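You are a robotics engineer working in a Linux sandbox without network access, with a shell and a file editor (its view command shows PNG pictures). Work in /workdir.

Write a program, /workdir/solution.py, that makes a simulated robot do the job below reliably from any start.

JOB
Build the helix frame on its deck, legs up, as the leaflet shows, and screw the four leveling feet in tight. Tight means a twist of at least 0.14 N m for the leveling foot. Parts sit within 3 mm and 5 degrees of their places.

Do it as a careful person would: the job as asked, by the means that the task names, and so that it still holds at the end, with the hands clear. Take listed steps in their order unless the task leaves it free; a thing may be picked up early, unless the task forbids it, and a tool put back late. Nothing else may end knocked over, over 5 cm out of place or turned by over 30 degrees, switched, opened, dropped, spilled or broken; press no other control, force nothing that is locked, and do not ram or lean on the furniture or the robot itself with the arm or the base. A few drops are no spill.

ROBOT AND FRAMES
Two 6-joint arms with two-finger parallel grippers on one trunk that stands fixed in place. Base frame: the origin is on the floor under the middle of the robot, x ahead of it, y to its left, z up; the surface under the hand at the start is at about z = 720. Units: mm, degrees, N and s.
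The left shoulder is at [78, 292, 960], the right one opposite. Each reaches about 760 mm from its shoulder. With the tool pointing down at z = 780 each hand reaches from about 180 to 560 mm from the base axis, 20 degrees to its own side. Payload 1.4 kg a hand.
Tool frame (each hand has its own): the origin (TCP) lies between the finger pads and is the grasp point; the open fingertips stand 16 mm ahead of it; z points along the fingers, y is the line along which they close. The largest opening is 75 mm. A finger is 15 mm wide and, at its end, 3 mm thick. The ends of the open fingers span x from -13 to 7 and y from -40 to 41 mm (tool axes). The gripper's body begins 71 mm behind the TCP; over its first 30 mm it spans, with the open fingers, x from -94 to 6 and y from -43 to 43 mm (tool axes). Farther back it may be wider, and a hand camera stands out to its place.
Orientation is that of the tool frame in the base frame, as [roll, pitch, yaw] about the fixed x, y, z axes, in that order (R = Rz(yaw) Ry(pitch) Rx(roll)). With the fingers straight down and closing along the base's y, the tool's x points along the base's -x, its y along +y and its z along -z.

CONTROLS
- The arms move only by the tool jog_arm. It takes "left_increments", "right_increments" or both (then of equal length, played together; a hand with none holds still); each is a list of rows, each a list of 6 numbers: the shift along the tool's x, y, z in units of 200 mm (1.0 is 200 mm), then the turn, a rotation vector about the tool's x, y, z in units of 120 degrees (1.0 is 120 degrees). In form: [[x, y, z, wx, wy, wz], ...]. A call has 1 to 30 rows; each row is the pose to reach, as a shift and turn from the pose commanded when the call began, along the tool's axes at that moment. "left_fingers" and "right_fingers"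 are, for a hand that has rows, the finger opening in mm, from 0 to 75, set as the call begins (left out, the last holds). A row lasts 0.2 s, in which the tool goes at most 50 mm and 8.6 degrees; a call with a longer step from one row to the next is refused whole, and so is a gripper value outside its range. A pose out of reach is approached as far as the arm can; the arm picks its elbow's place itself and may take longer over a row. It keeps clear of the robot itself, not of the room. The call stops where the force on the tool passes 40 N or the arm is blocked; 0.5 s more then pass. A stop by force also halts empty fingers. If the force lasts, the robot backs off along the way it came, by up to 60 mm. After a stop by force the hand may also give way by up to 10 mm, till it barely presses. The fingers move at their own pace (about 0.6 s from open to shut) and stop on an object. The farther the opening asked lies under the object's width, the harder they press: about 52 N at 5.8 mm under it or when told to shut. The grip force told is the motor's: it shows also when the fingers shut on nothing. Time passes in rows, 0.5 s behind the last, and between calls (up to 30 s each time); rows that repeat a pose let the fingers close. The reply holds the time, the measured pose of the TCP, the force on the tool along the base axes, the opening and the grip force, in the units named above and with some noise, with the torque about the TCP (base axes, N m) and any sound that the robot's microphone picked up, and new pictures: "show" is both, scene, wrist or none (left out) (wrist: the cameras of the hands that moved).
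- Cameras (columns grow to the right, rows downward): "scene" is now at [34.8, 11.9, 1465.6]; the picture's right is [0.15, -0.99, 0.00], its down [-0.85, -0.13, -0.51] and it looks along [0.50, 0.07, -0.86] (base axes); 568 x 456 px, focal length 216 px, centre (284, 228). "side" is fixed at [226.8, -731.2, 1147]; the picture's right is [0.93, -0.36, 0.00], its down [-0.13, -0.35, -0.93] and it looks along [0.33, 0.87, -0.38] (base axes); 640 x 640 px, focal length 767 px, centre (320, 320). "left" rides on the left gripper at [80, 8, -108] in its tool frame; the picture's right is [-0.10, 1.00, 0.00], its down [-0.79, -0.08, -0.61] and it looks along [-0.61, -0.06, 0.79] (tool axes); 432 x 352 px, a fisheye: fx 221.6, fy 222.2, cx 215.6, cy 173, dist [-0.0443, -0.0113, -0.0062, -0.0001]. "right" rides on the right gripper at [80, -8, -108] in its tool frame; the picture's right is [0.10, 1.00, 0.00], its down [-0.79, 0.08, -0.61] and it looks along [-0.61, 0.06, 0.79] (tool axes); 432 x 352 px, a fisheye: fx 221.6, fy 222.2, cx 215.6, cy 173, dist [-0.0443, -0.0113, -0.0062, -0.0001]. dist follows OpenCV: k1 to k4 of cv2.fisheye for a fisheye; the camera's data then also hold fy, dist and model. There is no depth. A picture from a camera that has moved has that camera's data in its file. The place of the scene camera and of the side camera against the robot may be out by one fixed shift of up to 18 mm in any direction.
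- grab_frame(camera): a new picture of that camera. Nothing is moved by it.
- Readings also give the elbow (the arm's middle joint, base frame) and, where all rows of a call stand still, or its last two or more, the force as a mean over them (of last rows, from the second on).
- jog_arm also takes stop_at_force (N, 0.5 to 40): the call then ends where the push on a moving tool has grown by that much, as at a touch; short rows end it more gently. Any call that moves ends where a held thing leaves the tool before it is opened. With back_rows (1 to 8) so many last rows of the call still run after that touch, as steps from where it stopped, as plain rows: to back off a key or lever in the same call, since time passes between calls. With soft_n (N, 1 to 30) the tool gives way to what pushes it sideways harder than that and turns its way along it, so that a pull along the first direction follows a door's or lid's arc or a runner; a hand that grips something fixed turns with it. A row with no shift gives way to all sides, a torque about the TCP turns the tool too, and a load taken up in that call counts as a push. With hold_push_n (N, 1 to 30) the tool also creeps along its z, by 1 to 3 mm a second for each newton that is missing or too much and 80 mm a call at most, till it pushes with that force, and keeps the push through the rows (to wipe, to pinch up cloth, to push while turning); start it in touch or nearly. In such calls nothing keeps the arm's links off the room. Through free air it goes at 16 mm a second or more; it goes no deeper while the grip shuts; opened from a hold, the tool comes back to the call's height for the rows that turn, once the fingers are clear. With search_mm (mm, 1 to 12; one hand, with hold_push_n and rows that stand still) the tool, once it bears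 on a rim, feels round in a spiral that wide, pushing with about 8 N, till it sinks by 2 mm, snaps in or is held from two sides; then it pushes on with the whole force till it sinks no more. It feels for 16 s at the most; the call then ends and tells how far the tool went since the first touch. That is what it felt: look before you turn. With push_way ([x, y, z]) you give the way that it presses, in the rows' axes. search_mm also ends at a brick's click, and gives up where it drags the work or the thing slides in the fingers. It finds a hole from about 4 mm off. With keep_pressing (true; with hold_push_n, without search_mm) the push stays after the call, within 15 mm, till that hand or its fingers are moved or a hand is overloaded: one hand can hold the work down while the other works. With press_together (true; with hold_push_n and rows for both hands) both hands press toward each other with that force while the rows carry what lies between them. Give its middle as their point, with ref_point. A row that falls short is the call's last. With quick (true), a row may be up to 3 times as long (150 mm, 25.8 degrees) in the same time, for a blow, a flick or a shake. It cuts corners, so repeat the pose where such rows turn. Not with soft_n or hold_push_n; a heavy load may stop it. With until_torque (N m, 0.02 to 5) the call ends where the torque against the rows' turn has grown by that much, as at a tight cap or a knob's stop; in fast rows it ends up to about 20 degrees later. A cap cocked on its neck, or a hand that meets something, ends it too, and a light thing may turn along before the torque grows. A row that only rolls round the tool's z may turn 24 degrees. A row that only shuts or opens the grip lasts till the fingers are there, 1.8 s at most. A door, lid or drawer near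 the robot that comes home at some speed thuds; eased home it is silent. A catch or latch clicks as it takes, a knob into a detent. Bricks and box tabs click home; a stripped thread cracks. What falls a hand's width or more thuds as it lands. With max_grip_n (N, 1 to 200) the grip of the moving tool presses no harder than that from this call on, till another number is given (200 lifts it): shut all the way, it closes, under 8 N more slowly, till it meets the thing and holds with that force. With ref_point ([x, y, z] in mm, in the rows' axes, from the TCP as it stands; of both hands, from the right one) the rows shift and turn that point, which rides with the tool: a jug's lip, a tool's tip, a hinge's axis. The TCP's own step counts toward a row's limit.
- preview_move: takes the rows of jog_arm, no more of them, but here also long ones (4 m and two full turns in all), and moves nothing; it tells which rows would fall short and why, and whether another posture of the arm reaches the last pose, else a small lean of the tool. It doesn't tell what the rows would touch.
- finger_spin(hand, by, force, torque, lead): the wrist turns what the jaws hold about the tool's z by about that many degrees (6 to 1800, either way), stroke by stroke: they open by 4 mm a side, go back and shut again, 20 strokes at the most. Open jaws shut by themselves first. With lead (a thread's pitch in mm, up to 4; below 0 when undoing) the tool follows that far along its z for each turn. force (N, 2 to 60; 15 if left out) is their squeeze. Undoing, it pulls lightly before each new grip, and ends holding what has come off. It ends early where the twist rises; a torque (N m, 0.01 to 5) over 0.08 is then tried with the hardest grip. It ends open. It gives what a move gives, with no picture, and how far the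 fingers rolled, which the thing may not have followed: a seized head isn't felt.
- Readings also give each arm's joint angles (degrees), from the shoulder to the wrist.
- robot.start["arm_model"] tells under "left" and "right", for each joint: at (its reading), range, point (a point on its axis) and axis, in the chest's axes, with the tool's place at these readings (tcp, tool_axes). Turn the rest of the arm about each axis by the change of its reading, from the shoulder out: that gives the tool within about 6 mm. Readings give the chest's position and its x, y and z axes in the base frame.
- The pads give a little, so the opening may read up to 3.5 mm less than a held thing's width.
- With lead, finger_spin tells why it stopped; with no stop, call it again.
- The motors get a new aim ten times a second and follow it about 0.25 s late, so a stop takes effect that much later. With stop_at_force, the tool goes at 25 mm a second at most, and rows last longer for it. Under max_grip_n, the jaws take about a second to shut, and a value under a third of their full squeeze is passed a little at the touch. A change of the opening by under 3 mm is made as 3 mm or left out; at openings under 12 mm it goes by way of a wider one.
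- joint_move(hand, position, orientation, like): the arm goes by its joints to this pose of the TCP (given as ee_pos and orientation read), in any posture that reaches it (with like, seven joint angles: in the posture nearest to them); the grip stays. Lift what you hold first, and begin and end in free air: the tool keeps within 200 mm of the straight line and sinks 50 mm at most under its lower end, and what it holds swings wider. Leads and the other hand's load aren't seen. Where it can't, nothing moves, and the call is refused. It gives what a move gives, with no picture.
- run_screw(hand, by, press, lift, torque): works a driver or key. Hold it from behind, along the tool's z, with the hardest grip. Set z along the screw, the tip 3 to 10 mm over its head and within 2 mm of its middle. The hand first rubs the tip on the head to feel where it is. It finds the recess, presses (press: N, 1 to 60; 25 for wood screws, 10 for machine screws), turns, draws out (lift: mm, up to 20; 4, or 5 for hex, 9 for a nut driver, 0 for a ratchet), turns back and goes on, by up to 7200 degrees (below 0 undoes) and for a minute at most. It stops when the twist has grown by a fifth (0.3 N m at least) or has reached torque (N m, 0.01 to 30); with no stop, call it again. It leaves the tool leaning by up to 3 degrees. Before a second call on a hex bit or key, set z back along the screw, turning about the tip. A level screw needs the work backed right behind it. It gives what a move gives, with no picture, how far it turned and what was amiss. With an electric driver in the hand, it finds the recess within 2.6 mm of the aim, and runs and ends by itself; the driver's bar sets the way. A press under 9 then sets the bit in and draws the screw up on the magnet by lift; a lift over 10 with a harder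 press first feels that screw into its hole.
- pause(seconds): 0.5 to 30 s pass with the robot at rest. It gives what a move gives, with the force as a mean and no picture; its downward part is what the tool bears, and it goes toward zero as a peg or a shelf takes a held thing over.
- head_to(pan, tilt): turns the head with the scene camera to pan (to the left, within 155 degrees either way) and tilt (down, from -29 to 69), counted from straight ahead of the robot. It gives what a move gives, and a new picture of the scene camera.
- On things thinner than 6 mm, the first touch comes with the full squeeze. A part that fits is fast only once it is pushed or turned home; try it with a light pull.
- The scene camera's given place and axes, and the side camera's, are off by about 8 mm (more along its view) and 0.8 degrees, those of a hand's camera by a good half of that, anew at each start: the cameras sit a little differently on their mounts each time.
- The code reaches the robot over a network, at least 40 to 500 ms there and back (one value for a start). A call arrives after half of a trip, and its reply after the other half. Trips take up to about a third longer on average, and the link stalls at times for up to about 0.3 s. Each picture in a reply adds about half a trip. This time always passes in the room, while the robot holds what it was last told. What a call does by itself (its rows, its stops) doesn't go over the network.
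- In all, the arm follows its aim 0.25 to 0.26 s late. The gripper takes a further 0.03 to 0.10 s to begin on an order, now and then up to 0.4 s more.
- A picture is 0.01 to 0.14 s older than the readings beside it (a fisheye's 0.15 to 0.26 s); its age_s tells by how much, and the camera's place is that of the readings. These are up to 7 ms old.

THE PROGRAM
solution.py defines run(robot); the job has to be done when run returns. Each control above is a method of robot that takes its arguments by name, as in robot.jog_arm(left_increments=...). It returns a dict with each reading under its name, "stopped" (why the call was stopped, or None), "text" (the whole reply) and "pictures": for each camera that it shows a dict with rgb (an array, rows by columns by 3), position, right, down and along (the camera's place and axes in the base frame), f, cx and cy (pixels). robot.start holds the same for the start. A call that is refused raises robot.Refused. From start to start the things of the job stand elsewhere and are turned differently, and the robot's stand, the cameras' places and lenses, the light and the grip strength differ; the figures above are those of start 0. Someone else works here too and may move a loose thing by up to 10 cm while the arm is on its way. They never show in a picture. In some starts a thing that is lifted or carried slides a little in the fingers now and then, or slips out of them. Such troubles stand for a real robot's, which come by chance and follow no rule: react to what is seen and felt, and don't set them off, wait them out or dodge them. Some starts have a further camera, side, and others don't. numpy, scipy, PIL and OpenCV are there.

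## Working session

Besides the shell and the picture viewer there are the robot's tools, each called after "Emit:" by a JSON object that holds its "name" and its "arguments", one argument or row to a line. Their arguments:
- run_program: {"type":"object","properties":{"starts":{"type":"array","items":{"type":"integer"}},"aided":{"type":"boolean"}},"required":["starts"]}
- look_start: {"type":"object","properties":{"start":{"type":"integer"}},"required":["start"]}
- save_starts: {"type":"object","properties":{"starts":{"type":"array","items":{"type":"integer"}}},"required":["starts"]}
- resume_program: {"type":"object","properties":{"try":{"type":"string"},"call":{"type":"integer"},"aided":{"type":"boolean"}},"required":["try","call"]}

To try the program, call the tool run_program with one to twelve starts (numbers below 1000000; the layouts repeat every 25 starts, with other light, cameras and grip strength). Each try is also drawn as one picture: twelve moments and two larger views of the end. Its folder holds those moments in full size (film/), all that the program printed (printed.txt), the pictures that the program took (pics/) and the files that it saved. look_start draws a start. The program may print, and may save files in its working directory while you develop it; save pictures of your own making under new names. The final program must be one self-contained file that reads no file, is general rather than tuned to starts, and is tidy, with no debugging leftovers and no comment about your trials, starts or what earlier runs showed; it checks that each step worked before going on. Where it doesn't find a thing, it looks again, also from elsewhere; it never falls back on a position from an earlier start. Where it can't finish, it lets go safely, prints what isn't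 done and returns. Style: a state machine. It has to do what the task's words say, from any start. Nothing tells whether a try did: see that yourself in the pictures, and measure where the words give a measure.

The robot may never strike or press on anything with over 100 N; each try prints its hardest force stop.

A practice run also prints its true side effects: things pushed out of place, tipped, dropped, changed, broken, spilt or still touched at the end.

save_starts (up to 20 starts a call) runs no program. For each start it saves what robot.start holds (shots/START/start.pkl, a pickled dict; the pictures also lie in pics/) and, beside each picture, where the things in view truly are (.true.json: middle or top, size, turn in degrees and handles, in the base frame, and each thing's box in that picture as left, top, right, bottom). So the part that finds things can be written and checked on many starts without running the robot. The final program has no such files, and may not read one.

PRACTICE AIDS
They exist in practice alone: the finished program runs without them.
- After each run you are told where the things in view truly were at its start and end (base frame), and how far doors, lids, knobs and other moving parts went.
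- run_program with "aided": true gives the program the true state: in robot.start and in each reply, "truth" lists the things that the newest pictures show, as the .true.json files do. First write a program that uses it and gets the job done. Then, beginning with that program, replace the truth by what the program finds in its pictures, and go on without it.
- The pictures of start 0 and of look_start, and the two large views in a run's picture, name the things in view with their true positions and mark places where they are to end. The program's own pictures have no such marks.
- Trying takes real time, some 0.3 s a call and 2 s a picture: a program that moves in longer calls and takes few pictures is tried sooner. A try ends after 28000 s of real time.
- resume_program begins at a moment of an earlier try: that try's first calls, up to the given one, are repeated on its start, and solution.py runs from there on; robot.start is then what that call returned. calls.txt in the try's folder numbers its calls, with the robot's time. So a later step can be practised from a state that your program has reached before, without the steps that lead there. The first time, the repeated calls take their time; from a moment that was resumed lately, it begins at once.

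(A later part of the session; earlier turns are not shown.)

Emit:
{"name": "run_program", "arguments": {
  "starts": [150,151,152,153,154,155,157,158,159,160,165,173],
  "aided": true
}}

```text
start 150: the program ran to its end; ended at 1780 s after 569 calls; force stops 0; side effects: none; picture: runs/022_start150/film.png
truly, at the start (base frame, mm): frame deck middle [503.0, 50.0, 740.0], turned -87.0 degrees; long joist middle [515.0, 355.0, 751.0], turned -5.0 degrees; cross joist middle [526.0, 481.0, 755.0], turned -5.0 degrees; long joist middle [512.0, 313.0, 751.0], turned -5.0 degrees; cross joist middle [523.0, 439.0, 755.0], turned -5.0 degrees; long joist middle [508.0, 272.0, 751.0], turned -5.0 degrees; cross joist middle [519.0, 397.0, 755.0], turned -5.0 degrees; frame leg middle [367.0, -299.0, 776.0], turned -92.0 degrees; frame leg middle [437.0, -302.0, 776.0], turned -92.0 degrees; frame leg middle [507.0, -305.0, 776.0], turned -92.0 degrees; frame leg middle [577.0, -308.0, 776.0], turned -92.0 degrees; leveling foot middle [383.0, -170.0, 739.0], turned 91.0 degrees; leveling foot middle [355.0, -238.0, 739.0], turned 121.0 degrees; leveling foot middle [571.0, -160.0, 739.0], turned -150.0 degrees; leveling foot middle [518.0, -258.0, 739.0], turned -131.0 degrees; joist rack middle [517.0, 376.0, 734.0], turned -95.0 degrees
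truly, at the end (base frame, mm): frame deck middle [370.0, 53.0, 740.0], turned -87.0 degrees; long joist middle [475.0, 59.0, 745.0], turned -87.0 degrees; cross joist middle [378.0, -82.0, 749.0], turned 3.0 degrees; long joist middle [370.0, 53.0, 745.0], turned -87.0 degrees; cross joist middle [371.0, 53.0, 749.0], turned 3.0 degrees; long joist middle [265.0, 47.0, 745.0], turned -87.0 degrees; cross joist middle [363.0, 188.0, 749.0], turned 3.0 degrees; frame leg middle [452.0, 176.0, 779.0], turned -87.0 degrees; frame leg middle [289.0, -69.0, 779.0], turned -88.0 degrees; frame leg middle [465.0, -60.0, 779.0], turned -89.0 degrees; frame leg middle [276.0, 167.0, 779.0], turned 3.0 degrees; leveling foot middle [452.0, 176.0, 830.0], turned 141.0 degrees; leveling foot middle [465.0, -60.0, 830.0], turned -25.0 degrees; leveling foot middle [276.0, 167.0, 830.0], turned -130.0 degrees; leveling foot middle [289.0, -69.0, 830.0], turned 173.0 degrees; leg rack middle [474.0, -254.0, 731.0], turned -93.0 degrees
the frame is built and its feet are tight 0

start 151: the program ran to its end; ended at 1839 s after 694 calls; force stops 0; side effects: none; picture: runs/022_start151/film.png
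truly, at the start (base frame, mm): frame deck middle [538.0, -117.0, 740.0], turned -5.0 degrees; long joist middle [553.0, 219.0, 751.0], turned -7.0 degrees; cross joist middle [569.0, 344.0, 755.0], turned -7.0 degrees; long joist middle [547.0, 177.0, 751.0], turned -7.0 degrees; cross joist middle [563.0, 302.0, 755.0], turned -7.0 degrees; long joist middle [542.0, 136.0, 751.0], turned -7.0 degrees; cross joist middle [558.0, 261.0, 755.0], turned -7.0 degrees; frame leg middle [456.0, -454.0, 776.0], turned -89.0 degrees; frame leg middle [526.0, -453.0, 776.0], turned -89.0 degrees; frame leg middle [596.0, -451.0, 776.0], turned -89.0 degrees; frame leg middle [666.0, -450.0, 776.0], turned -89.0 degrees; leveling foot middle [565.0, -387.0, 739.0], turned 64.0 degrees; leveling foot middle [512.0, -272.0, 733.0], turned 136.0 degrees; leveling foot middle [585.0, -306.0, 739.0], turned -176.0 degrees; leveling foot middle [657.0, -409.0, 739.0], turned 84.0 degrees; joist rack middle [555.0, 240.0, 734.0], turned -97.0 degrees
truly, at the end (base frame, mm): frame deck middle [419.0, -98.0, 740.0], turned -6.0 degrees; long joist middle [431.0, 6.0, 745.0], turned -7.0 degrees; cross joist middle [554.0, -114.0, 749.0], turned -96.0 degrees; long joist middle [419.0, -99.0, 745.0], turned -7.0 degrees; cross joist middle [419.0, -99.0, 749.0], turned -96.0 degrees; long joist middle [408.0, -203.0, 745.0], turned -7.0 degrees; cross joist middle [285.0, -83.0, 749.0], turned -96.0 degrees; frame leg middle [292.0, -173.0, 779.0], turned -97.0 degrees; frame leg middle [311.0, 2.0, 779.0], turned -98.0 degrees; frame leg middle [526.0, -200.0, 779.0], turned -8.0 degrees; frame leg middle [546.0, -24.0, 779.0], turned -97.0 degrees; leveling foot middle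 [526.0, -200.0, 830.0], turned 174.0 degrees; leveling foot middle [311.0, 2.0, 830.0], turned -149.0 degrees; leveling foot middle [546.0, -24.0, 830.0], turned 161.0 degrees; leveling foot middle [292.0, -173.0, 830.0], turned 166.0 degrees; leg rack middle [560.0, -402.0, 731.0], turned -89.0 degrees
the frame is built and its feet are tight 4

start 152: the program ran to its end; ended at 1500 s after 569 calls; force stops 0; side effects: none; picture: runs/022_start152/film.png
truly, at the start (base frame, mm): frame deck middle [375.0, -62.0, 740.0], turned -178.0 degrees; long joist middle [379.0, 237.0, 751.0], turned 3.0 degrees; cross joist middle [372.0, 362.0, 755.0], turned 3.0 degrees; long joist middle [382.0, 195.0, 751.0], turned 3.0 degrees; cross joist middle [375.0, 320.0, 755.0], turned 3.0 degrees; long joist middle [384.0, 153.0, 751.0], turned 3.0 degrees; cross joist middle [377.0, 278.0, 755.0], turned 3.0 degrees; frame leg middle [247.0, -393.0, 776.0], turned -103.0 degrees; frame leg middle [315.0, -408.0, 776.0], turned -103.0 degrees; frame leg middle [384.0, -424.0, 776.0], turned -103.0 degrees; frame leg middle [452.0, -439.0, 776.0], turned -103.0 degrees; leveling foot middle [274.0, -257.0, 739.0], turned 176.0 degrees; leveling foot middle [332.0, -358.0, 739.0], turned 28.0 degrees; leveling foot middle [465.0, -376.0, 741.0], turned -23.0 degrees; leveling foot middle [419.0, -271.0, 733.0], turned -7.0 degrees; leg rack middle [361.0, -367.0, 731.0], turned -103.0 degrees
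truly, at the end (base frame, mm): frame deck middle [375.0, -61.0, 740.0], turned -179.0 degrees; long joist middle [374.0, 44.0, 745.0], turned 1.0 degrees; cross joist middle [375.0, -62.0, 749.0], turned -89.0 degrees; long joist middle [376.0, -61.0, 745.0], turned 1.0 degrees; cross joist middle [240.0, -63.0, 749.0], turned -89.0 degrees; long joist middle [377.0, -166.0, 745.0], turned 1.0 degrees; cross joist middle [511.0, -60.0, 749.0], turned -89.0 degrees; frame leg middle [258.0, -151.0, 779.0], turned -89.0 degrees; frame leg middle [256.0, 25.0, 779.0], turned -92.0 degrees; frame leg middle [495.0, -148.0, 779.0], turned -92.0 degrees; frame leg middle [492.0, 28.0, 779.0], turned 1.0 degrees; leveling foot middle [492.0, 28.0, 830.0], turned 160.0 degrees; leveling foot middle [256.0, 25.0, 830.0], turned -51.0 degrees; leveling foot middle [258.0, -151.0, 830.0], turned -77.0 degrees; leveling foot middle [495.0, -148.0, 830.0], turned 80.0 degrees; leg rack middle [360.0, -367.0, 731.0], turned -103.0 degrees
the frame is built and its feet are tight 0

start 153: the program ran to its end; ended at 1472 s after 598 calls; force stops 0; side effects: none; picture: runs/022_start153/film.png
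truly, at the start (base frame, mm): frame deck middle [549.0, -114.0, 740.0], turned -92.0 degrees; long joist middle [562.0, 187.0, 751.0], turned 0.0 degrees; cross joist middle [562.0, 313.0, 755.0], turned 0.0 degrees; long joist middle [562.0, 145.0, 751.0], turned 0.0 degrees; cross joist middle [562.0, 271.0, 755.0], turned 0.0 degrees; long joist middle [562.0, 103.0, 751.0], turned 0.0 degrees; cross joist middle [562.0, 229.0, 755.0], turned 0.0 degrees; frame leg middle [412.0, -460.0, 776.0], turned -91.0 degrees; frame leg middle [482.0, -461.0, 776.0], turned -91.0 degrees; frame leg middle [552.0, -462.0, 776.0], turned -91.0 degrees; frame leg middle [622.0, -463.0, 776.0], turned -91.0 degrees; leveling foot middle [519.0, -412.0, 739.0], turned 90.0 degrees; leveling foot middle [428.0, -403.0, 739.0], turned -19.0 degrees; leveling foot middle [616.0, -323.0, 739.0], turned -128.0 degrees; leveling foot middle [602.0, -402.0, 739.0], turned -102.0 degrees; leg rack middle [518.0, -411.0, 731.0], turned -91.0 degrees
truly, at the end (base frame, mm): frame deck middle [412.0, -120.0, 740.0], turned -95.0 degrees; long joist middle [308.0, -110.0, 745.0], turned -95.0 degrees; cross joist middle [424.0, 16.0, 749.0], turned -5.0 degrees; long joist middle [517.0, -129.0, 745.0], turned -95.0 degrees; cross joist middle [412.0, -120.0, 749.0], turned -5.0 degrees; long joist middle [412.0, -119.0, 745.0], turned -95.0 degrees; cross joist middle [401.0, -254.0, 749.0], turned -5.0 degrees; frame leg middle [490.0, -245.0, 779.0], turned 172.0 degrees; frame leg middle [315.0, -230.0, 779.0], turned 175.0 degrees; frame leg middle [511.0, -10.0, 779.0], turned -96.0 degrees; frame leg middle [335.0, 6.0, 779.0], turned -8.0 degrees; leveling foot middle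 [490.0, -245.0, 830.0], turned -97.0 degrees; leveling foot middle [335.0, 6.0, 830.0], turned -101.0 degrees; leveling foot middle [315.0, -230.0, 830.0], turned -102.0 degrees; leveling foot middle [511.0, -10.0, 830.0], turned -77.0 degrees; leg rack middle [518.0, -411.0, 731.0], turned -91.0 degrees
the frame is built and its feet are tight 0

start 154: the program ran to its end; ended at 1224 s after 380 calls; force stops 0; side effects: none; picture: runs/022_start154/film.png
truly, at the start (base frame, mm): frame deck middle [392.0, -58.0, 740.0], turned -100.0 degrees; long joist middle [405.0, 273.0, 751.0], turned 5.0 degrees; cross joist middle [394.0, 398.0, 755.0], turned 5.0 degrees; long joist middle [409.0, 231.0, 751.0], turned 5.0 degrees; cross joist middle [397.0, 357.0, 755.0], turned 5.0 degrees; long joist middle [413.0, 189.0, 751.0], turned 5.0 degrees; cross joist middle [401.0, 315.0, 755.0], turned 5.0 degrees; frame leg middle [269.0, -427.0, 776.0], turned -95.0 degrees; frame leg middle [339.0, -433.0, 776.0], turned -95.0 degrees; frame leg middle [409.0, -438.0, 776.0], turned -95.0 degrees; frame leg middle [479.0, -444.0, 776.0], turned -95.0 degrees; leveling foot middle [272.0, -363.0, 741.0], turned -37.0 degrees; leveling foot middle [353.0, -278.0, 733.0], turned -168.0 degrees; leveling foot middle [324.0, -391.0, 739.0], turned -123.0 degrees; leveling foot middle [462.0, -274.0, 733.0], turned 1.0 degrees; joist rack middle [403.0, 294.0, 734.0], turned -85.0 degrees
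truly, at the end (base frame, mm): frame deck middle [358.0, -56.0, 740.0], turned -100.0 degrees; long joist middle [461.0, -76.0, 745.0], turned -100.0 degrees; cross joist middle [382.0, 77.0, 749.0], turned -11.0 degrees; long joist middle [254.0, -37.0, 745.0], turned -100.0 degrees; cross joist middle [358.0, -56.0, 749.0], turned -10.0 degrees; long joist middle [358.0, -56.0, 745.0], turned -100.0 degrees; cross joist middle [333.0, -189.0, 749.0], turned -11.0 degrees; frame leg middle [423.0, -188.0, 779.0], turned -100.0 degrees; frame leg middle [250.0, -156.0, 779.0], turned -100.0 degrees; frame leg middle [466.0, 44.0, 779.0], turned -10.0 degrees; frame leg middle [292.0, 77.0, 779.0], turned 170.0 degrees; leveling foot middle [269.0, -362.0, 741.0], turned -122.0 degrees; leveling foot middle [353.0, -278.0, 733.0], turned -168.0 degrees; leveling foot middle [324.0, -391.0, 739.0], turned -123.0 degrees; leveling foot middle [462.0, -274.0, 733.0], turned 1.0 degrees; leg rack middle [378.0, -386.0, 731.0], turned -95.0 degrees
not done: 4 x foot 12

start 155: the program ran to its end; ended at 1974 s after 712 calls; force stops 0; side effects: none; picture: runs/022_start155/film.png
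truly, at the start (base frame, mm): frame deck middle [546.0, 80.0, 740.0], turned -90.0 degrees; long joist middle [532.0, 372.0, 751.0], turned -2.0 degrees; cross joist middle [536.0, 498.0, 755.0], turned -2.0 degrees; long joist middle [531.0, 330.0, 751.0], turned -2.0 degrees; cross joist middle [535.0, 456.0, 755.0], turned -2.0 degrees; long joist middle [529.0, 288.0, 751.0], turned -2.0 degrees; cross joist middle [533.0, 414.0, 755.0], turned -2.0 degrees; frame leg middle [391.0, -337.0, 776.0], turned -83.0 degrees; frame leg middle [461.0, -328.0, 776.0], turned -83.0 degrees; frame leg middle [530.0, -319.0, 776.0], turned -83.0 degrees; frame leg middle [599.0, -310.0, 776.0], turned -83.0 degrees; leveling foot middle [589.0, -270.0, 739.0], turned -163.0 degrees; leveling foot middle [562.0, -156.0, 733.0], turned -147.0 degrees; leveling foot middle [453.0, -204.0, 737.0], turned -140.0 degrees; leveling foot middle [462.0, -271.0, 739.0], turned -84.0 degrees; joist rack middle [533.0, 393.0, 734.0], turned -92.0 degrees
truly, at the end (base frame, mm): frame deck middle [425.0, 85.0, 740.0], turned -91.0 degrees; long joist middle [320.0, 87.0, 745.0], turned -91.0 degrees; cross joist middle [427.0, 220.0, 749.0], turned -1.0 degrees; long joist middle [425.0, 85.0, 745.0], turned -91.0 degrees; cross joist middle [425.0, 85.0, 749.0], turned -1.0 degrees; long joist middle [530.0, 83.0, 745.0], turned -91.0 degrees; cross joist middle [422.0, -50.0, 749.0], turned -1.0 degrees; frame leg middle [511.0, -35.0, 779.0], turned -1.0 degrees; frame leg middle [515.0, 202.0, 779.0], turned -1.0 degrees; frame leg middle [334.0, -31.0, 779.0], turned 178.0 degrees; frame leg middle [339.0, 205.0, 779.0], turned -1.0 degrees; leveling foot middle [515.0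, 202.0, 830.0], turned -140.0 degrees; leveling foot middle [511.0, -35.0, 830.0], turned -95.0 degrees; leveling foot middle [339.0, 205.0, 830.0], turned -133.0 degrees; leveling foot middle [334.0, -31.0, 830.0], turned -123.0 degrees; leg rack middle [489.0, -274.0, 731.0], turned -83.0 degrees
the frame is built and its feet are tight 4

start 157: the program ran to its end; ended at 1661 s after 590 calls; force stops 0; side effects: none; picture: runs/022_start157/film.png
truly, at the start (base frame, mm): frame deck middle [519.0, -44.0, 740.0], turned -88.0 degrees; long joist middle [524.0, 269.0, 751.0], turned -1.0 degrees; cross joist middle [526.0, 395.0, 755.0], turned -1.0 degrees; long joist middle [523.0, 227.0, 751.0], turned -1.0 degrees; cross joist middle [525.0, 353.0, 755.0], turned -1.0 degrees; long joist middle [522.0, 185.0, 751.0], turned -1.0 degrees; cross joist middle [525.0, 311.0, 755.0], turned -1.0 degrees; frame leg middle [365.0, -405.0, 776.0], turned -90.0 degrees; frame leg middle [435.0, -405.0, 776.0], turned -90.0 degrees; frame leg middle [505.0, -405.0, 776.0], turned -90.0 degrees; frame leg middle [575.0, -405.0, 776.0], turned -90.0 degrees; leveling foot middle [433.0, -360.0, 739.0], turned 123.0 degrees; leveling foot middle [367.0, -282.0, 737.0], turned 177.0 degrees; leveling foot middle [495.0, -332.0, 739.0], turned -84.0 degrees; leveling foot middle [555.0, -273.0, 739.0], turned -56.0 degrees; leg rack middle [470.0, -355.0, 731.0], turned -90.0 degrees
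truly, at the end (base frame, mm): frame deck middle [371.0, -51.0, 740.0], turned -90.0 degrees; long joist middle [371.0, -51.0, 745.0], turned -89.0 degrees; cross joist middle [371.0, -51.0, 749.0], turned 0.0 degrees; long joist middle [266.0, -51.0, 745.0], turned -89.0 degrees; cross joist middle [372.0, -186.0, 749.0], turned 0.0 degrees; long joist middle [476.0, -50.0, 745.0], turned -89.0 degrees; cross joist middle [370.0, 84.0, 749.0], turned 0.0 degrees; frame leg middle [282.0, 67.0, 779.0], turned -91.0 degrees; frame leg middle [283.0, -169.0, 779.0], turned -90.0 degrees; frame leg middle [460.0, -169.0, 779.0], turned 178.0 degrees; frame leg middle [458.0, 68.0, 779.0], turned -1.0 degrees; leveling foot middle [282.0, 67.0, 830.0], turned -37.0 degrees; leveling foot middle [458.0, 68.0, 830.0], turned -178.0 degrees; leveling foot middle [283.0, -169.0, 830.0], turned -144.0 degrees; leveling foot middle [460.0, -169.0, 830.0], turned -117.0 degrees; leg rack middle [470.0, -355.0, 731.0], turned -90.0 degrees
the frame is built and its feet are tight 1

start 158: the program ran to its end; ended at 1546 s after 559 calls; force stops 0; side effects: none; picture: runs/022_start158/film.png
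truly, at the start (base frame, mm): frame deck middle [401.0, -109.0, 740.0], turned -90.0 degrees; long joist middle [381.0, 189.0, 751.0], turned 0.0 degrees; cross joist middle [382.0, 314.0, 755.0], turned 0.0 degrees; long joist middle [381.0, 147.0, 751.0], turned 0.0 degrees; cross joist middle [382.0, 273.0, 755.0], turned 0.0 degrees; long joist middle [381.0, 105.0, 751.0], turned 0.0 degrees; cross joist middle [381.0, 231.0, 755.0], turned 0.0 degrees; frame leg middle [278.0, -443.0, 776.0], turned -99.0 degrees; frame leg middle [347.0, -454.0, 776.0], turned -99.0 degrees; frame leg middle [417.0, -464.0, 776.0], turned -99.0 degrees; frame leg middle [486.0, -475.0, 776.0], turned -99.0 degrees; leveling foot middle [293.0, -344.0, 743.0], turned -99.0 degrees; leveling foot middle [351.0, -408.0, 739.0], turned -126.0 degrees; leveling foot middle [448.0, -426.0, 739.0], turned -90.0 degrees; leveling foot middle [484.0, -315.0, 733.0], turned -105.0 degrees; joist rack middle [381.0, 210.0, 734.0], turned -90.0 degrees
truly, at the end (base frame, mm): frame deck middle [343.0, -108.0, 740.0], turned -91.0 degrees; long joist middle [343.0, -109.0, 745.0], turned -91.0 degrees; cross joist middle [342.0, -244.0, 749.0], turned -1.0 degrees; long joist middle [238.0, -107.0, 745.0], turned -91.0 degrees; cross joist middle [343.0, -108.0, 749.0], turned -1.0 degrees; long joist middle [448.0, -110.0, 745.0], turned 89.0 degrees; cross joist middle [345.0, 27.0, 749.0], turned -1.0 degrees; frame leg middle [257.0, 11.0, 779.0], turned -92.0 degrees; frame leg middle [433.0, 9.0, 779.0], turned -91.0 degrees; frame leg middle [254.0, -226.0, 779.0], turned -91.0 degrees; frame leg middle [430.0, -228.0, 779.0], turned 179.0 degrees; leveling foot middle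 [254.0, -226.0, 830.0], turned -76.0 degrees; leveling foot middle [257.0, 11.0, 830.0], turned -111.0 degrees; leveling foot middle [433.0, 9.0, 830.0], turned -133.0 degrees; leveling foot middle [430.0, -228.0, 830.0], turned -141.0 degrees; leg rack middle [389.0, -409.0, 731.0], turned -99.0 degrees
the frame is built and its feet are tight 0

start 159: the program ran to its end; ended at 1564 s after 609 calls; force stops 0; side effects: none; picture: runs/022_start159/film.png
truly, at the start (base frame, mm): frame deck middle [469.0, -111.0, 740.0], turned -175.0 degrees; long joist middle [417.0, 201.0, 751.0], turned -6.0 degrees; cross joist middle [430.0, 327.0, 755.0], turned -6.0 degrees; long joist middle [412.0, 160.0, 751.0], turned -6.0 degrees; cross joist middle [425.0, 285.0, 755.0], turned -6.0 degrees; long joist middle [408.0, 118.0, 751.0], turned -6.0 degrees; cross joist middle [421.0, 243.0, 755.0], turned -6.0 degrees; frame leg middle [310.0, -456.0, 776.0], turned -97.0 degrees; frame leg middle [380.0, -465.0, 776.0], turned -97.0 degrees; frame leg middle [449.0, -473.0, 776.0], turned -97.0 degrees; frame leg middle [519.0, -482.0, 776.0], turned -97.0 degrees; leveling foot middle [434.0, -424.0, 739.0], turned 5.0 degrees; leveling foot middle [343.0, -276.0, 733.0], turned -3.0 degrees; leveling foot middle [360.0, -405.0, 739.0], turned 159.0 degrees; leveling foot middle [530.0, -429.0, 739.0], turned 139.0 degrees; joist rack middle [419.0, 222.0, 734.0], turned -96.0 degrees
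truly, at the end (base frame, mm): frame deck middle [381.0, -93.0, 740.0], turned -175.0 degrees; long joist middle [373.0, 12.0, 745.0], turned 5.0 degrees; cross joist middle [517.0, -82.0, 749.0], turned -85.0 degrees; long joist middle [382.0, -93.0, 745.0], turned 5.0 degrees; cross joist middle [381.0, -93.0, 749.0], turned -85.0 degrees; long joist middle [391.0, -197.0, 745.0], turned 5.0 degrees; cross joist middle [247.0, -104.0, 749.0], turned -85.0 degrees; frame leg middle [271.0, -191.0, 779.0], turned -85.0 degrees; frame leg middle [256.0, -15.0, 779.0], turned -85.0 degrees; frame leg middle [506.0, -171.0, 779.0], turned -177.0 degrees; frame leg middle [492.0, 5.0, 779.0], turned 5.0 degrees; leveling foot middle [271.0, -191.0, 830.0], turned -73.0 degrees; leveling foot middle [492.0, 5.0, 830.0], turned 120.0 degrees; leveling foot middle [256.0, -15.0, 830.0], turned -168.0 degrees; leveling foot middle [506.0, -171.0, 830.0], turned -16.0 degrees; leg rack middle [421.0, -420.0, 731.0], turned -97.0 degrees
the frame is built and its feet are tight 1

start 160: the program ran to its end; ended at 1670 s after 620 calls; force stops 0; side effects: none; picture: runs/022_start160/film.png
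truly, at the start (base frame, mm): frame deck middle [408.0, -117.0, 740.0], turned 8.0 degrees; long joist middle [410.0, 195.0, 751.0], turned -2.0 degrees; cross joist middle [415.0, 321.0, 755.0], turned -2.0 degrees; long joist middle [408.0, 153.0, 751.0], turned -2.0 degrees; cross joist middle [413.0, 279.0, 755.0], turned -2.0 degrees; long joist middle [407.0, 111.0, 751.0], turned -2.0 degrees; cross joist middle [412.0, 237.0, 755.0], turned -2.0 degrees; frame leg middle [262.0, -451.0, 776.0], turned -94.0 degrees; frame leg middle [332.0, -455.0, 776.0], turned -94.0 degrees; frame leg middle [402.0, -460.0, 776.0], turned -94.0 degrees; frame leg middle [472.0, -465.0, 776.0], turned -94.0 degrees; leveling foot middle [276.0, -321.0, 739.0], turned 100.0 degrees; leveling foot middle [358.0, -293.0, 735.0], turned 23.0 degrees; leveling foot middle [427.0, -396.0, 739.0], turned -51.0 degrees; leveling foot middle [483.0, -389.0, 737.0], turned 48.0 degrees; leg rack middle [371.0, -408.0, 731.0], turned -94.0 degrees
truly, at the end (base frame, mm): frame deck middle [409.0, -117.0, 740.0], turned 7.0 degrees; long joist middle [396.0, -13.0, 745.0], turned 8.0 degrees; cross joist middle [543.0, -99.0, 749.0], turned 97.0 degrees; long joist middle [409.0, -117.0, 745.0], turned 8.0 degrees; cross joist middle [409.0, -117.0, 749.0], turned -83.0 degrees; long joist middle [422.0, -221.0, 745.0], turned 8.0 degrees; cross joist middle [275.0, -135.0, 749.0], turned -83.0 degrees; frame leg middle [303.0, -220.0, 779.0], turned -84.0 degrees; frame leg middle [281.0, -45.0, 779.0], turned -84.0 degrees; frame leg middle [537.0, -189.0, 779.0], turned -173.0 degrees; frame leg middle [515.0, -14.0, 779.0], turned -83.0 degrees; leveling foot middle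 [537.0, -189.0, 830.0], turned 110.0 degrees; leveling foot middle [281.0, -45.0, 830.0], turned 18.0 degrees; leveling foot middle [303.0, -220.0, 830.0], turned -146.0 degrees; leveling foot middle [515.0, -14.0, 830.0], turned 45.0 degrees; leg rack middle [370.0, -408.0, 731.0], turned -94.0 degrees
the frame is built and its feet are tight 1

start 165: the program ran to its end; ended at 1650 s after 622 calls; force stops 0; side effects: none; picture: runs/022_start165/film.png
truly, at the start (base frame, mm): frame deck middle [529.0, -24.0, 740.0], turned 171.0 degrees; long joist middle [559.0, 290.0, 751.0], turned 8.0 degrees; cross joist middle [542.0, 415.0, 755.0], turned 8.0 degrees; long joist middle [564.0, 249.0, 751.0], turned 8.0 degrees; cross joist middle [547.0, 373.0, 755.0], turned 8.0 degrees; long joist middle [570.0, 207.0, 751.0], turned 8.0 degrees; cross joist middle [553.0, 332.0, 755.0], turned 8.0 degrees; frame leg middle [415.0, -368.0, 776.0], turned -87.0 degrees; frame leg middle [485.0, -364.0, 776.0], turned -87.0 degrees; frame leg middle [555.0, -360.0, 776.0], turned -87.0 degrees; frame leg middle [624.0, -356.0, 776.0], turned -87.0 degrees; leveling foot middle [498.0, -215.0, 739.0], turned -94.0 degrees; leveling foot middle [438.0, -319.0, 739.0], turned 47.0 degrees; leveling foot middle [501.0, -295.0, 739.0], turned 74.0 degrees; leveling foot middle [635.0, -221.0, 739.0], turned -172.0 degrees; leg rack middle [517.0, -312.0, 731.0], turned -87.0 degrees
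truly, at the end (base frame, mm): frame deck middle [432.0, -18.0, 740.0], turned 171.0 degrees; long joist middle [447.0, 86.0, 745.0], turned -9.0 degrees; cross joist middle [565.0, -39.0, 749.0], turned -99.0 degrees; long joist middle [431.0, -18.0, 745.0], turned -9.0 degrees; cross joist middle [432.0, -18.0, 749.0], turned -99.0 degrees; long joist middle [416.0, -122.0, 745.0], turned -9.0 degrees; cross joist middle [298.0, 3.0, 749.0], turned -99.0 degrees; frame leg middle [301.0, -87.0, 779.0], turned -100.0 degrees; frame leg middle [562.0, 51.0, 779.0], turned -9.0 degrees; frame leg middle [328.0, 87.0, 779.0], turned 169.0 degrees; frame leg middle [535.0, -123.0, 779.0], turned -9.0 degrees; leveling foot middle [328.0, 87.0, 830.0], turned -34.0 degrees; leveling foot middle [301.0, -87.0, 830.0], turned -10.0 degrees; leveling foot middle [562.0, 51.0, 830.0], turned 62.0 degrees; leveling foot middle [535.0, -123.0, 830.0], turned -169.0 degrees; leg rack middle [516.0, -312.0, 731.0], turned -87.0 degrees
the frame is built and its feet are tight 0

start 173: the program ran to its end; ended at 1556 s after 605 calls; force stops 0; side effects: none; picture: runs/022_start173/film.png
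truly, at the start (base frame, mm): frame deck middle [461.0, 52.0, 740.0], turned -89.0 degrees; long joist middle [448.0, 370.0, 751.0], turned 7.0 degrees; cross joist middle [433.0, 496.0, 755.0], turned 7.0 degrees; long joist middle [453.0, 329.0, 751.0], turned 7.0 degrees; cross joist middle [438.0, 454.0, 755.0], turned 7.0 degrees; long joist middle [458.0, 287.0, 751.0], turned 7.0 degrees; cross joist middle [443.0, 412.0, 755.0], turned 7.0 degrees; frame leg middle [315.0, -305.0, 776.0], turned -90.0 degrees; frame leg middle [385.0, -305.0, 776.0], turned -90.0 degrees; frame leg middle [455.0, -305.0, 776.0], turned -90.0 degrees; frame leg middle [525.0, -305.0, 776.0], turned -90.0 degrees; leveling foot middle [325.0, -176.0, 739.0], turned -112.0 degrees; leveling foot middle [478.0, -229.0, 737.0], turned 16.0 degrees; leveling foot middle [457.0, -127.0, 736.0], turned 84.0 degrees; leveling foot middle [550.0, -180.0, 737.0], turned -108.0 degrees; joist rack middle [446.0, 391.0, 734.0], turned -83.0 degrees
truly, at the end (base frame, mm): frame deck middle [347.0, 80.0, 740.0], turned -89.0 degrees; long joist middle [452.0, 82.0, 745.0], turned -89.0 degrees; cross joist middle [350.0, -55.0, 749.0], turned 1.0 degrees; long joist middle [347.0, 80.0, 745.0], turned -89.0 degrees; cross joist middle [347.0, 80.0, 749.0], turned 1.0 degrees; long joist middle [242.0, 78.0, 745.0], turned -89.0 degrees; cross joist middle [344.0, 215.0, 749.0], turned 1.0 degrees; frame leg middle [261.0, -39.0, 779.0], turned -89.0 degrees; frame leg middle [433.0, 200.0, 779.0], turned -90.0 degrees; frame leg middle [257.0, 197.0, 779.0], turned 1.0 degrees; frame leg middle [437.0, -36.0, 779.0], turned -92.0 degrees; leveling foot middle [437.0, -36.0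, 830.0], turned -160.0 degrees; leveling foot middle [261.0, -39.0, 830.0], turned -38.0 degrees; leveling foot middle [433.0, 200.0, 830.0], turned 9.0 degrees; leveling foot middle [257.0, 197.0, 830.0], turned -47.0 degrees; leg rack middle [420.0, -255.0, 731.0], turned -90.0 degrees
the frame is built and its feet are tight 2
```

```bash
cd /workdir/runs; for r in 022_start*; do echo "== $r"; grep -E "PRINT|  ! |DROP|EXC" $r/log.txt | grep -v "stops so far" | grep -v "in place" | cut -c1-170; done; grep -n "== study" 022_start154/log.txt | head -3
```

```text
== 022_start150
569 PRINT the frame is built and its feet are tight
== 022_start151
212 PRINT the fingers missed the leg
284 PRINT the foot lies otherwise in the fingers than thought
288 PRINT the foot lies otherwise in the fingers than thought
383 PRINT the foot lies otherwise in the fingers than thought
694 PRINT the frame is built and its feet are tight
== 022_start152
569 PRINT the frame is built and its feet are tight
== 022_start153
598 PRINT the frame is built and its feet are tight
== 022_start154
248 PRINT the foot is not where it was
271 PRINT the fingers missed the foot
280 PRINT the fingers missed the foot
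285 PRINT things are not where they were
293 PRINT things are not where they were
303   ! jog_arm stopped in row 1 (right hand): the held thing left the tool; the commanded pose is now the measured one ['stopped in row 1 (right hand): the held thing le
305 PRINT the fingers missed the foot
317   ! jog_arm stopped in row 3 (right hand): the held thing left the tool; the commanded pose is now the measured one ['stopped in row 3 (right hand): the held thing le
319 PRINT the fingers missed the foot
326 PRINT the foot is not where it was
341   ! jog_arm stopped in row 2 (right hand): the held thing left the tool; the commanded pose is now the measured one ['stopped in row 2 (right hand): the held thing le
343 PRINT the fingers missed the foot
356 PRINT the fingers missed the foot
365 PRINT the fingers missed the foot
375 PRINT the fingers missed the foot
380 PRINT not done: 4 x foot
== 022_start155
360 PRINT the foot lies otherwise in the fingers than thought
391 PRINT the foot didn't go home
423 PRINT the foot didn't go home
427 PRINT the foot lies otherwise in the fingers than thought
712 PRINT the frame is built and its feet are tight
== 022_start157
260 PRINT the foot is not where it was
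590 PRINT the frame is built and its feet are tight
== 022_start158
559 PRINT the frame is built and its feet are tight
== 022_start159
316 PRINT the fingers are off the foot
609 PRINT the frame is built and its feet are tight
== 022_start160
253 PRINT the foot lies otherwise in the fingers than thought
620 PRINT the frame is built and its feet are tight
== 022_start165
622 PRINT the frame is built and its feet are tight
== 022_start173
525 PRINT the foot didn't go home
529 PRINT the foot lies otherwise in the fingers than thought
605 PRINT the frame is built and its feet are tight
266:243 == study t=704 cpu=54 tries=0.25 
273:248 == study t=723 cpu=56 tries=1.5 
280:251 == study t=740 cpu=57 tries=1.75 
```

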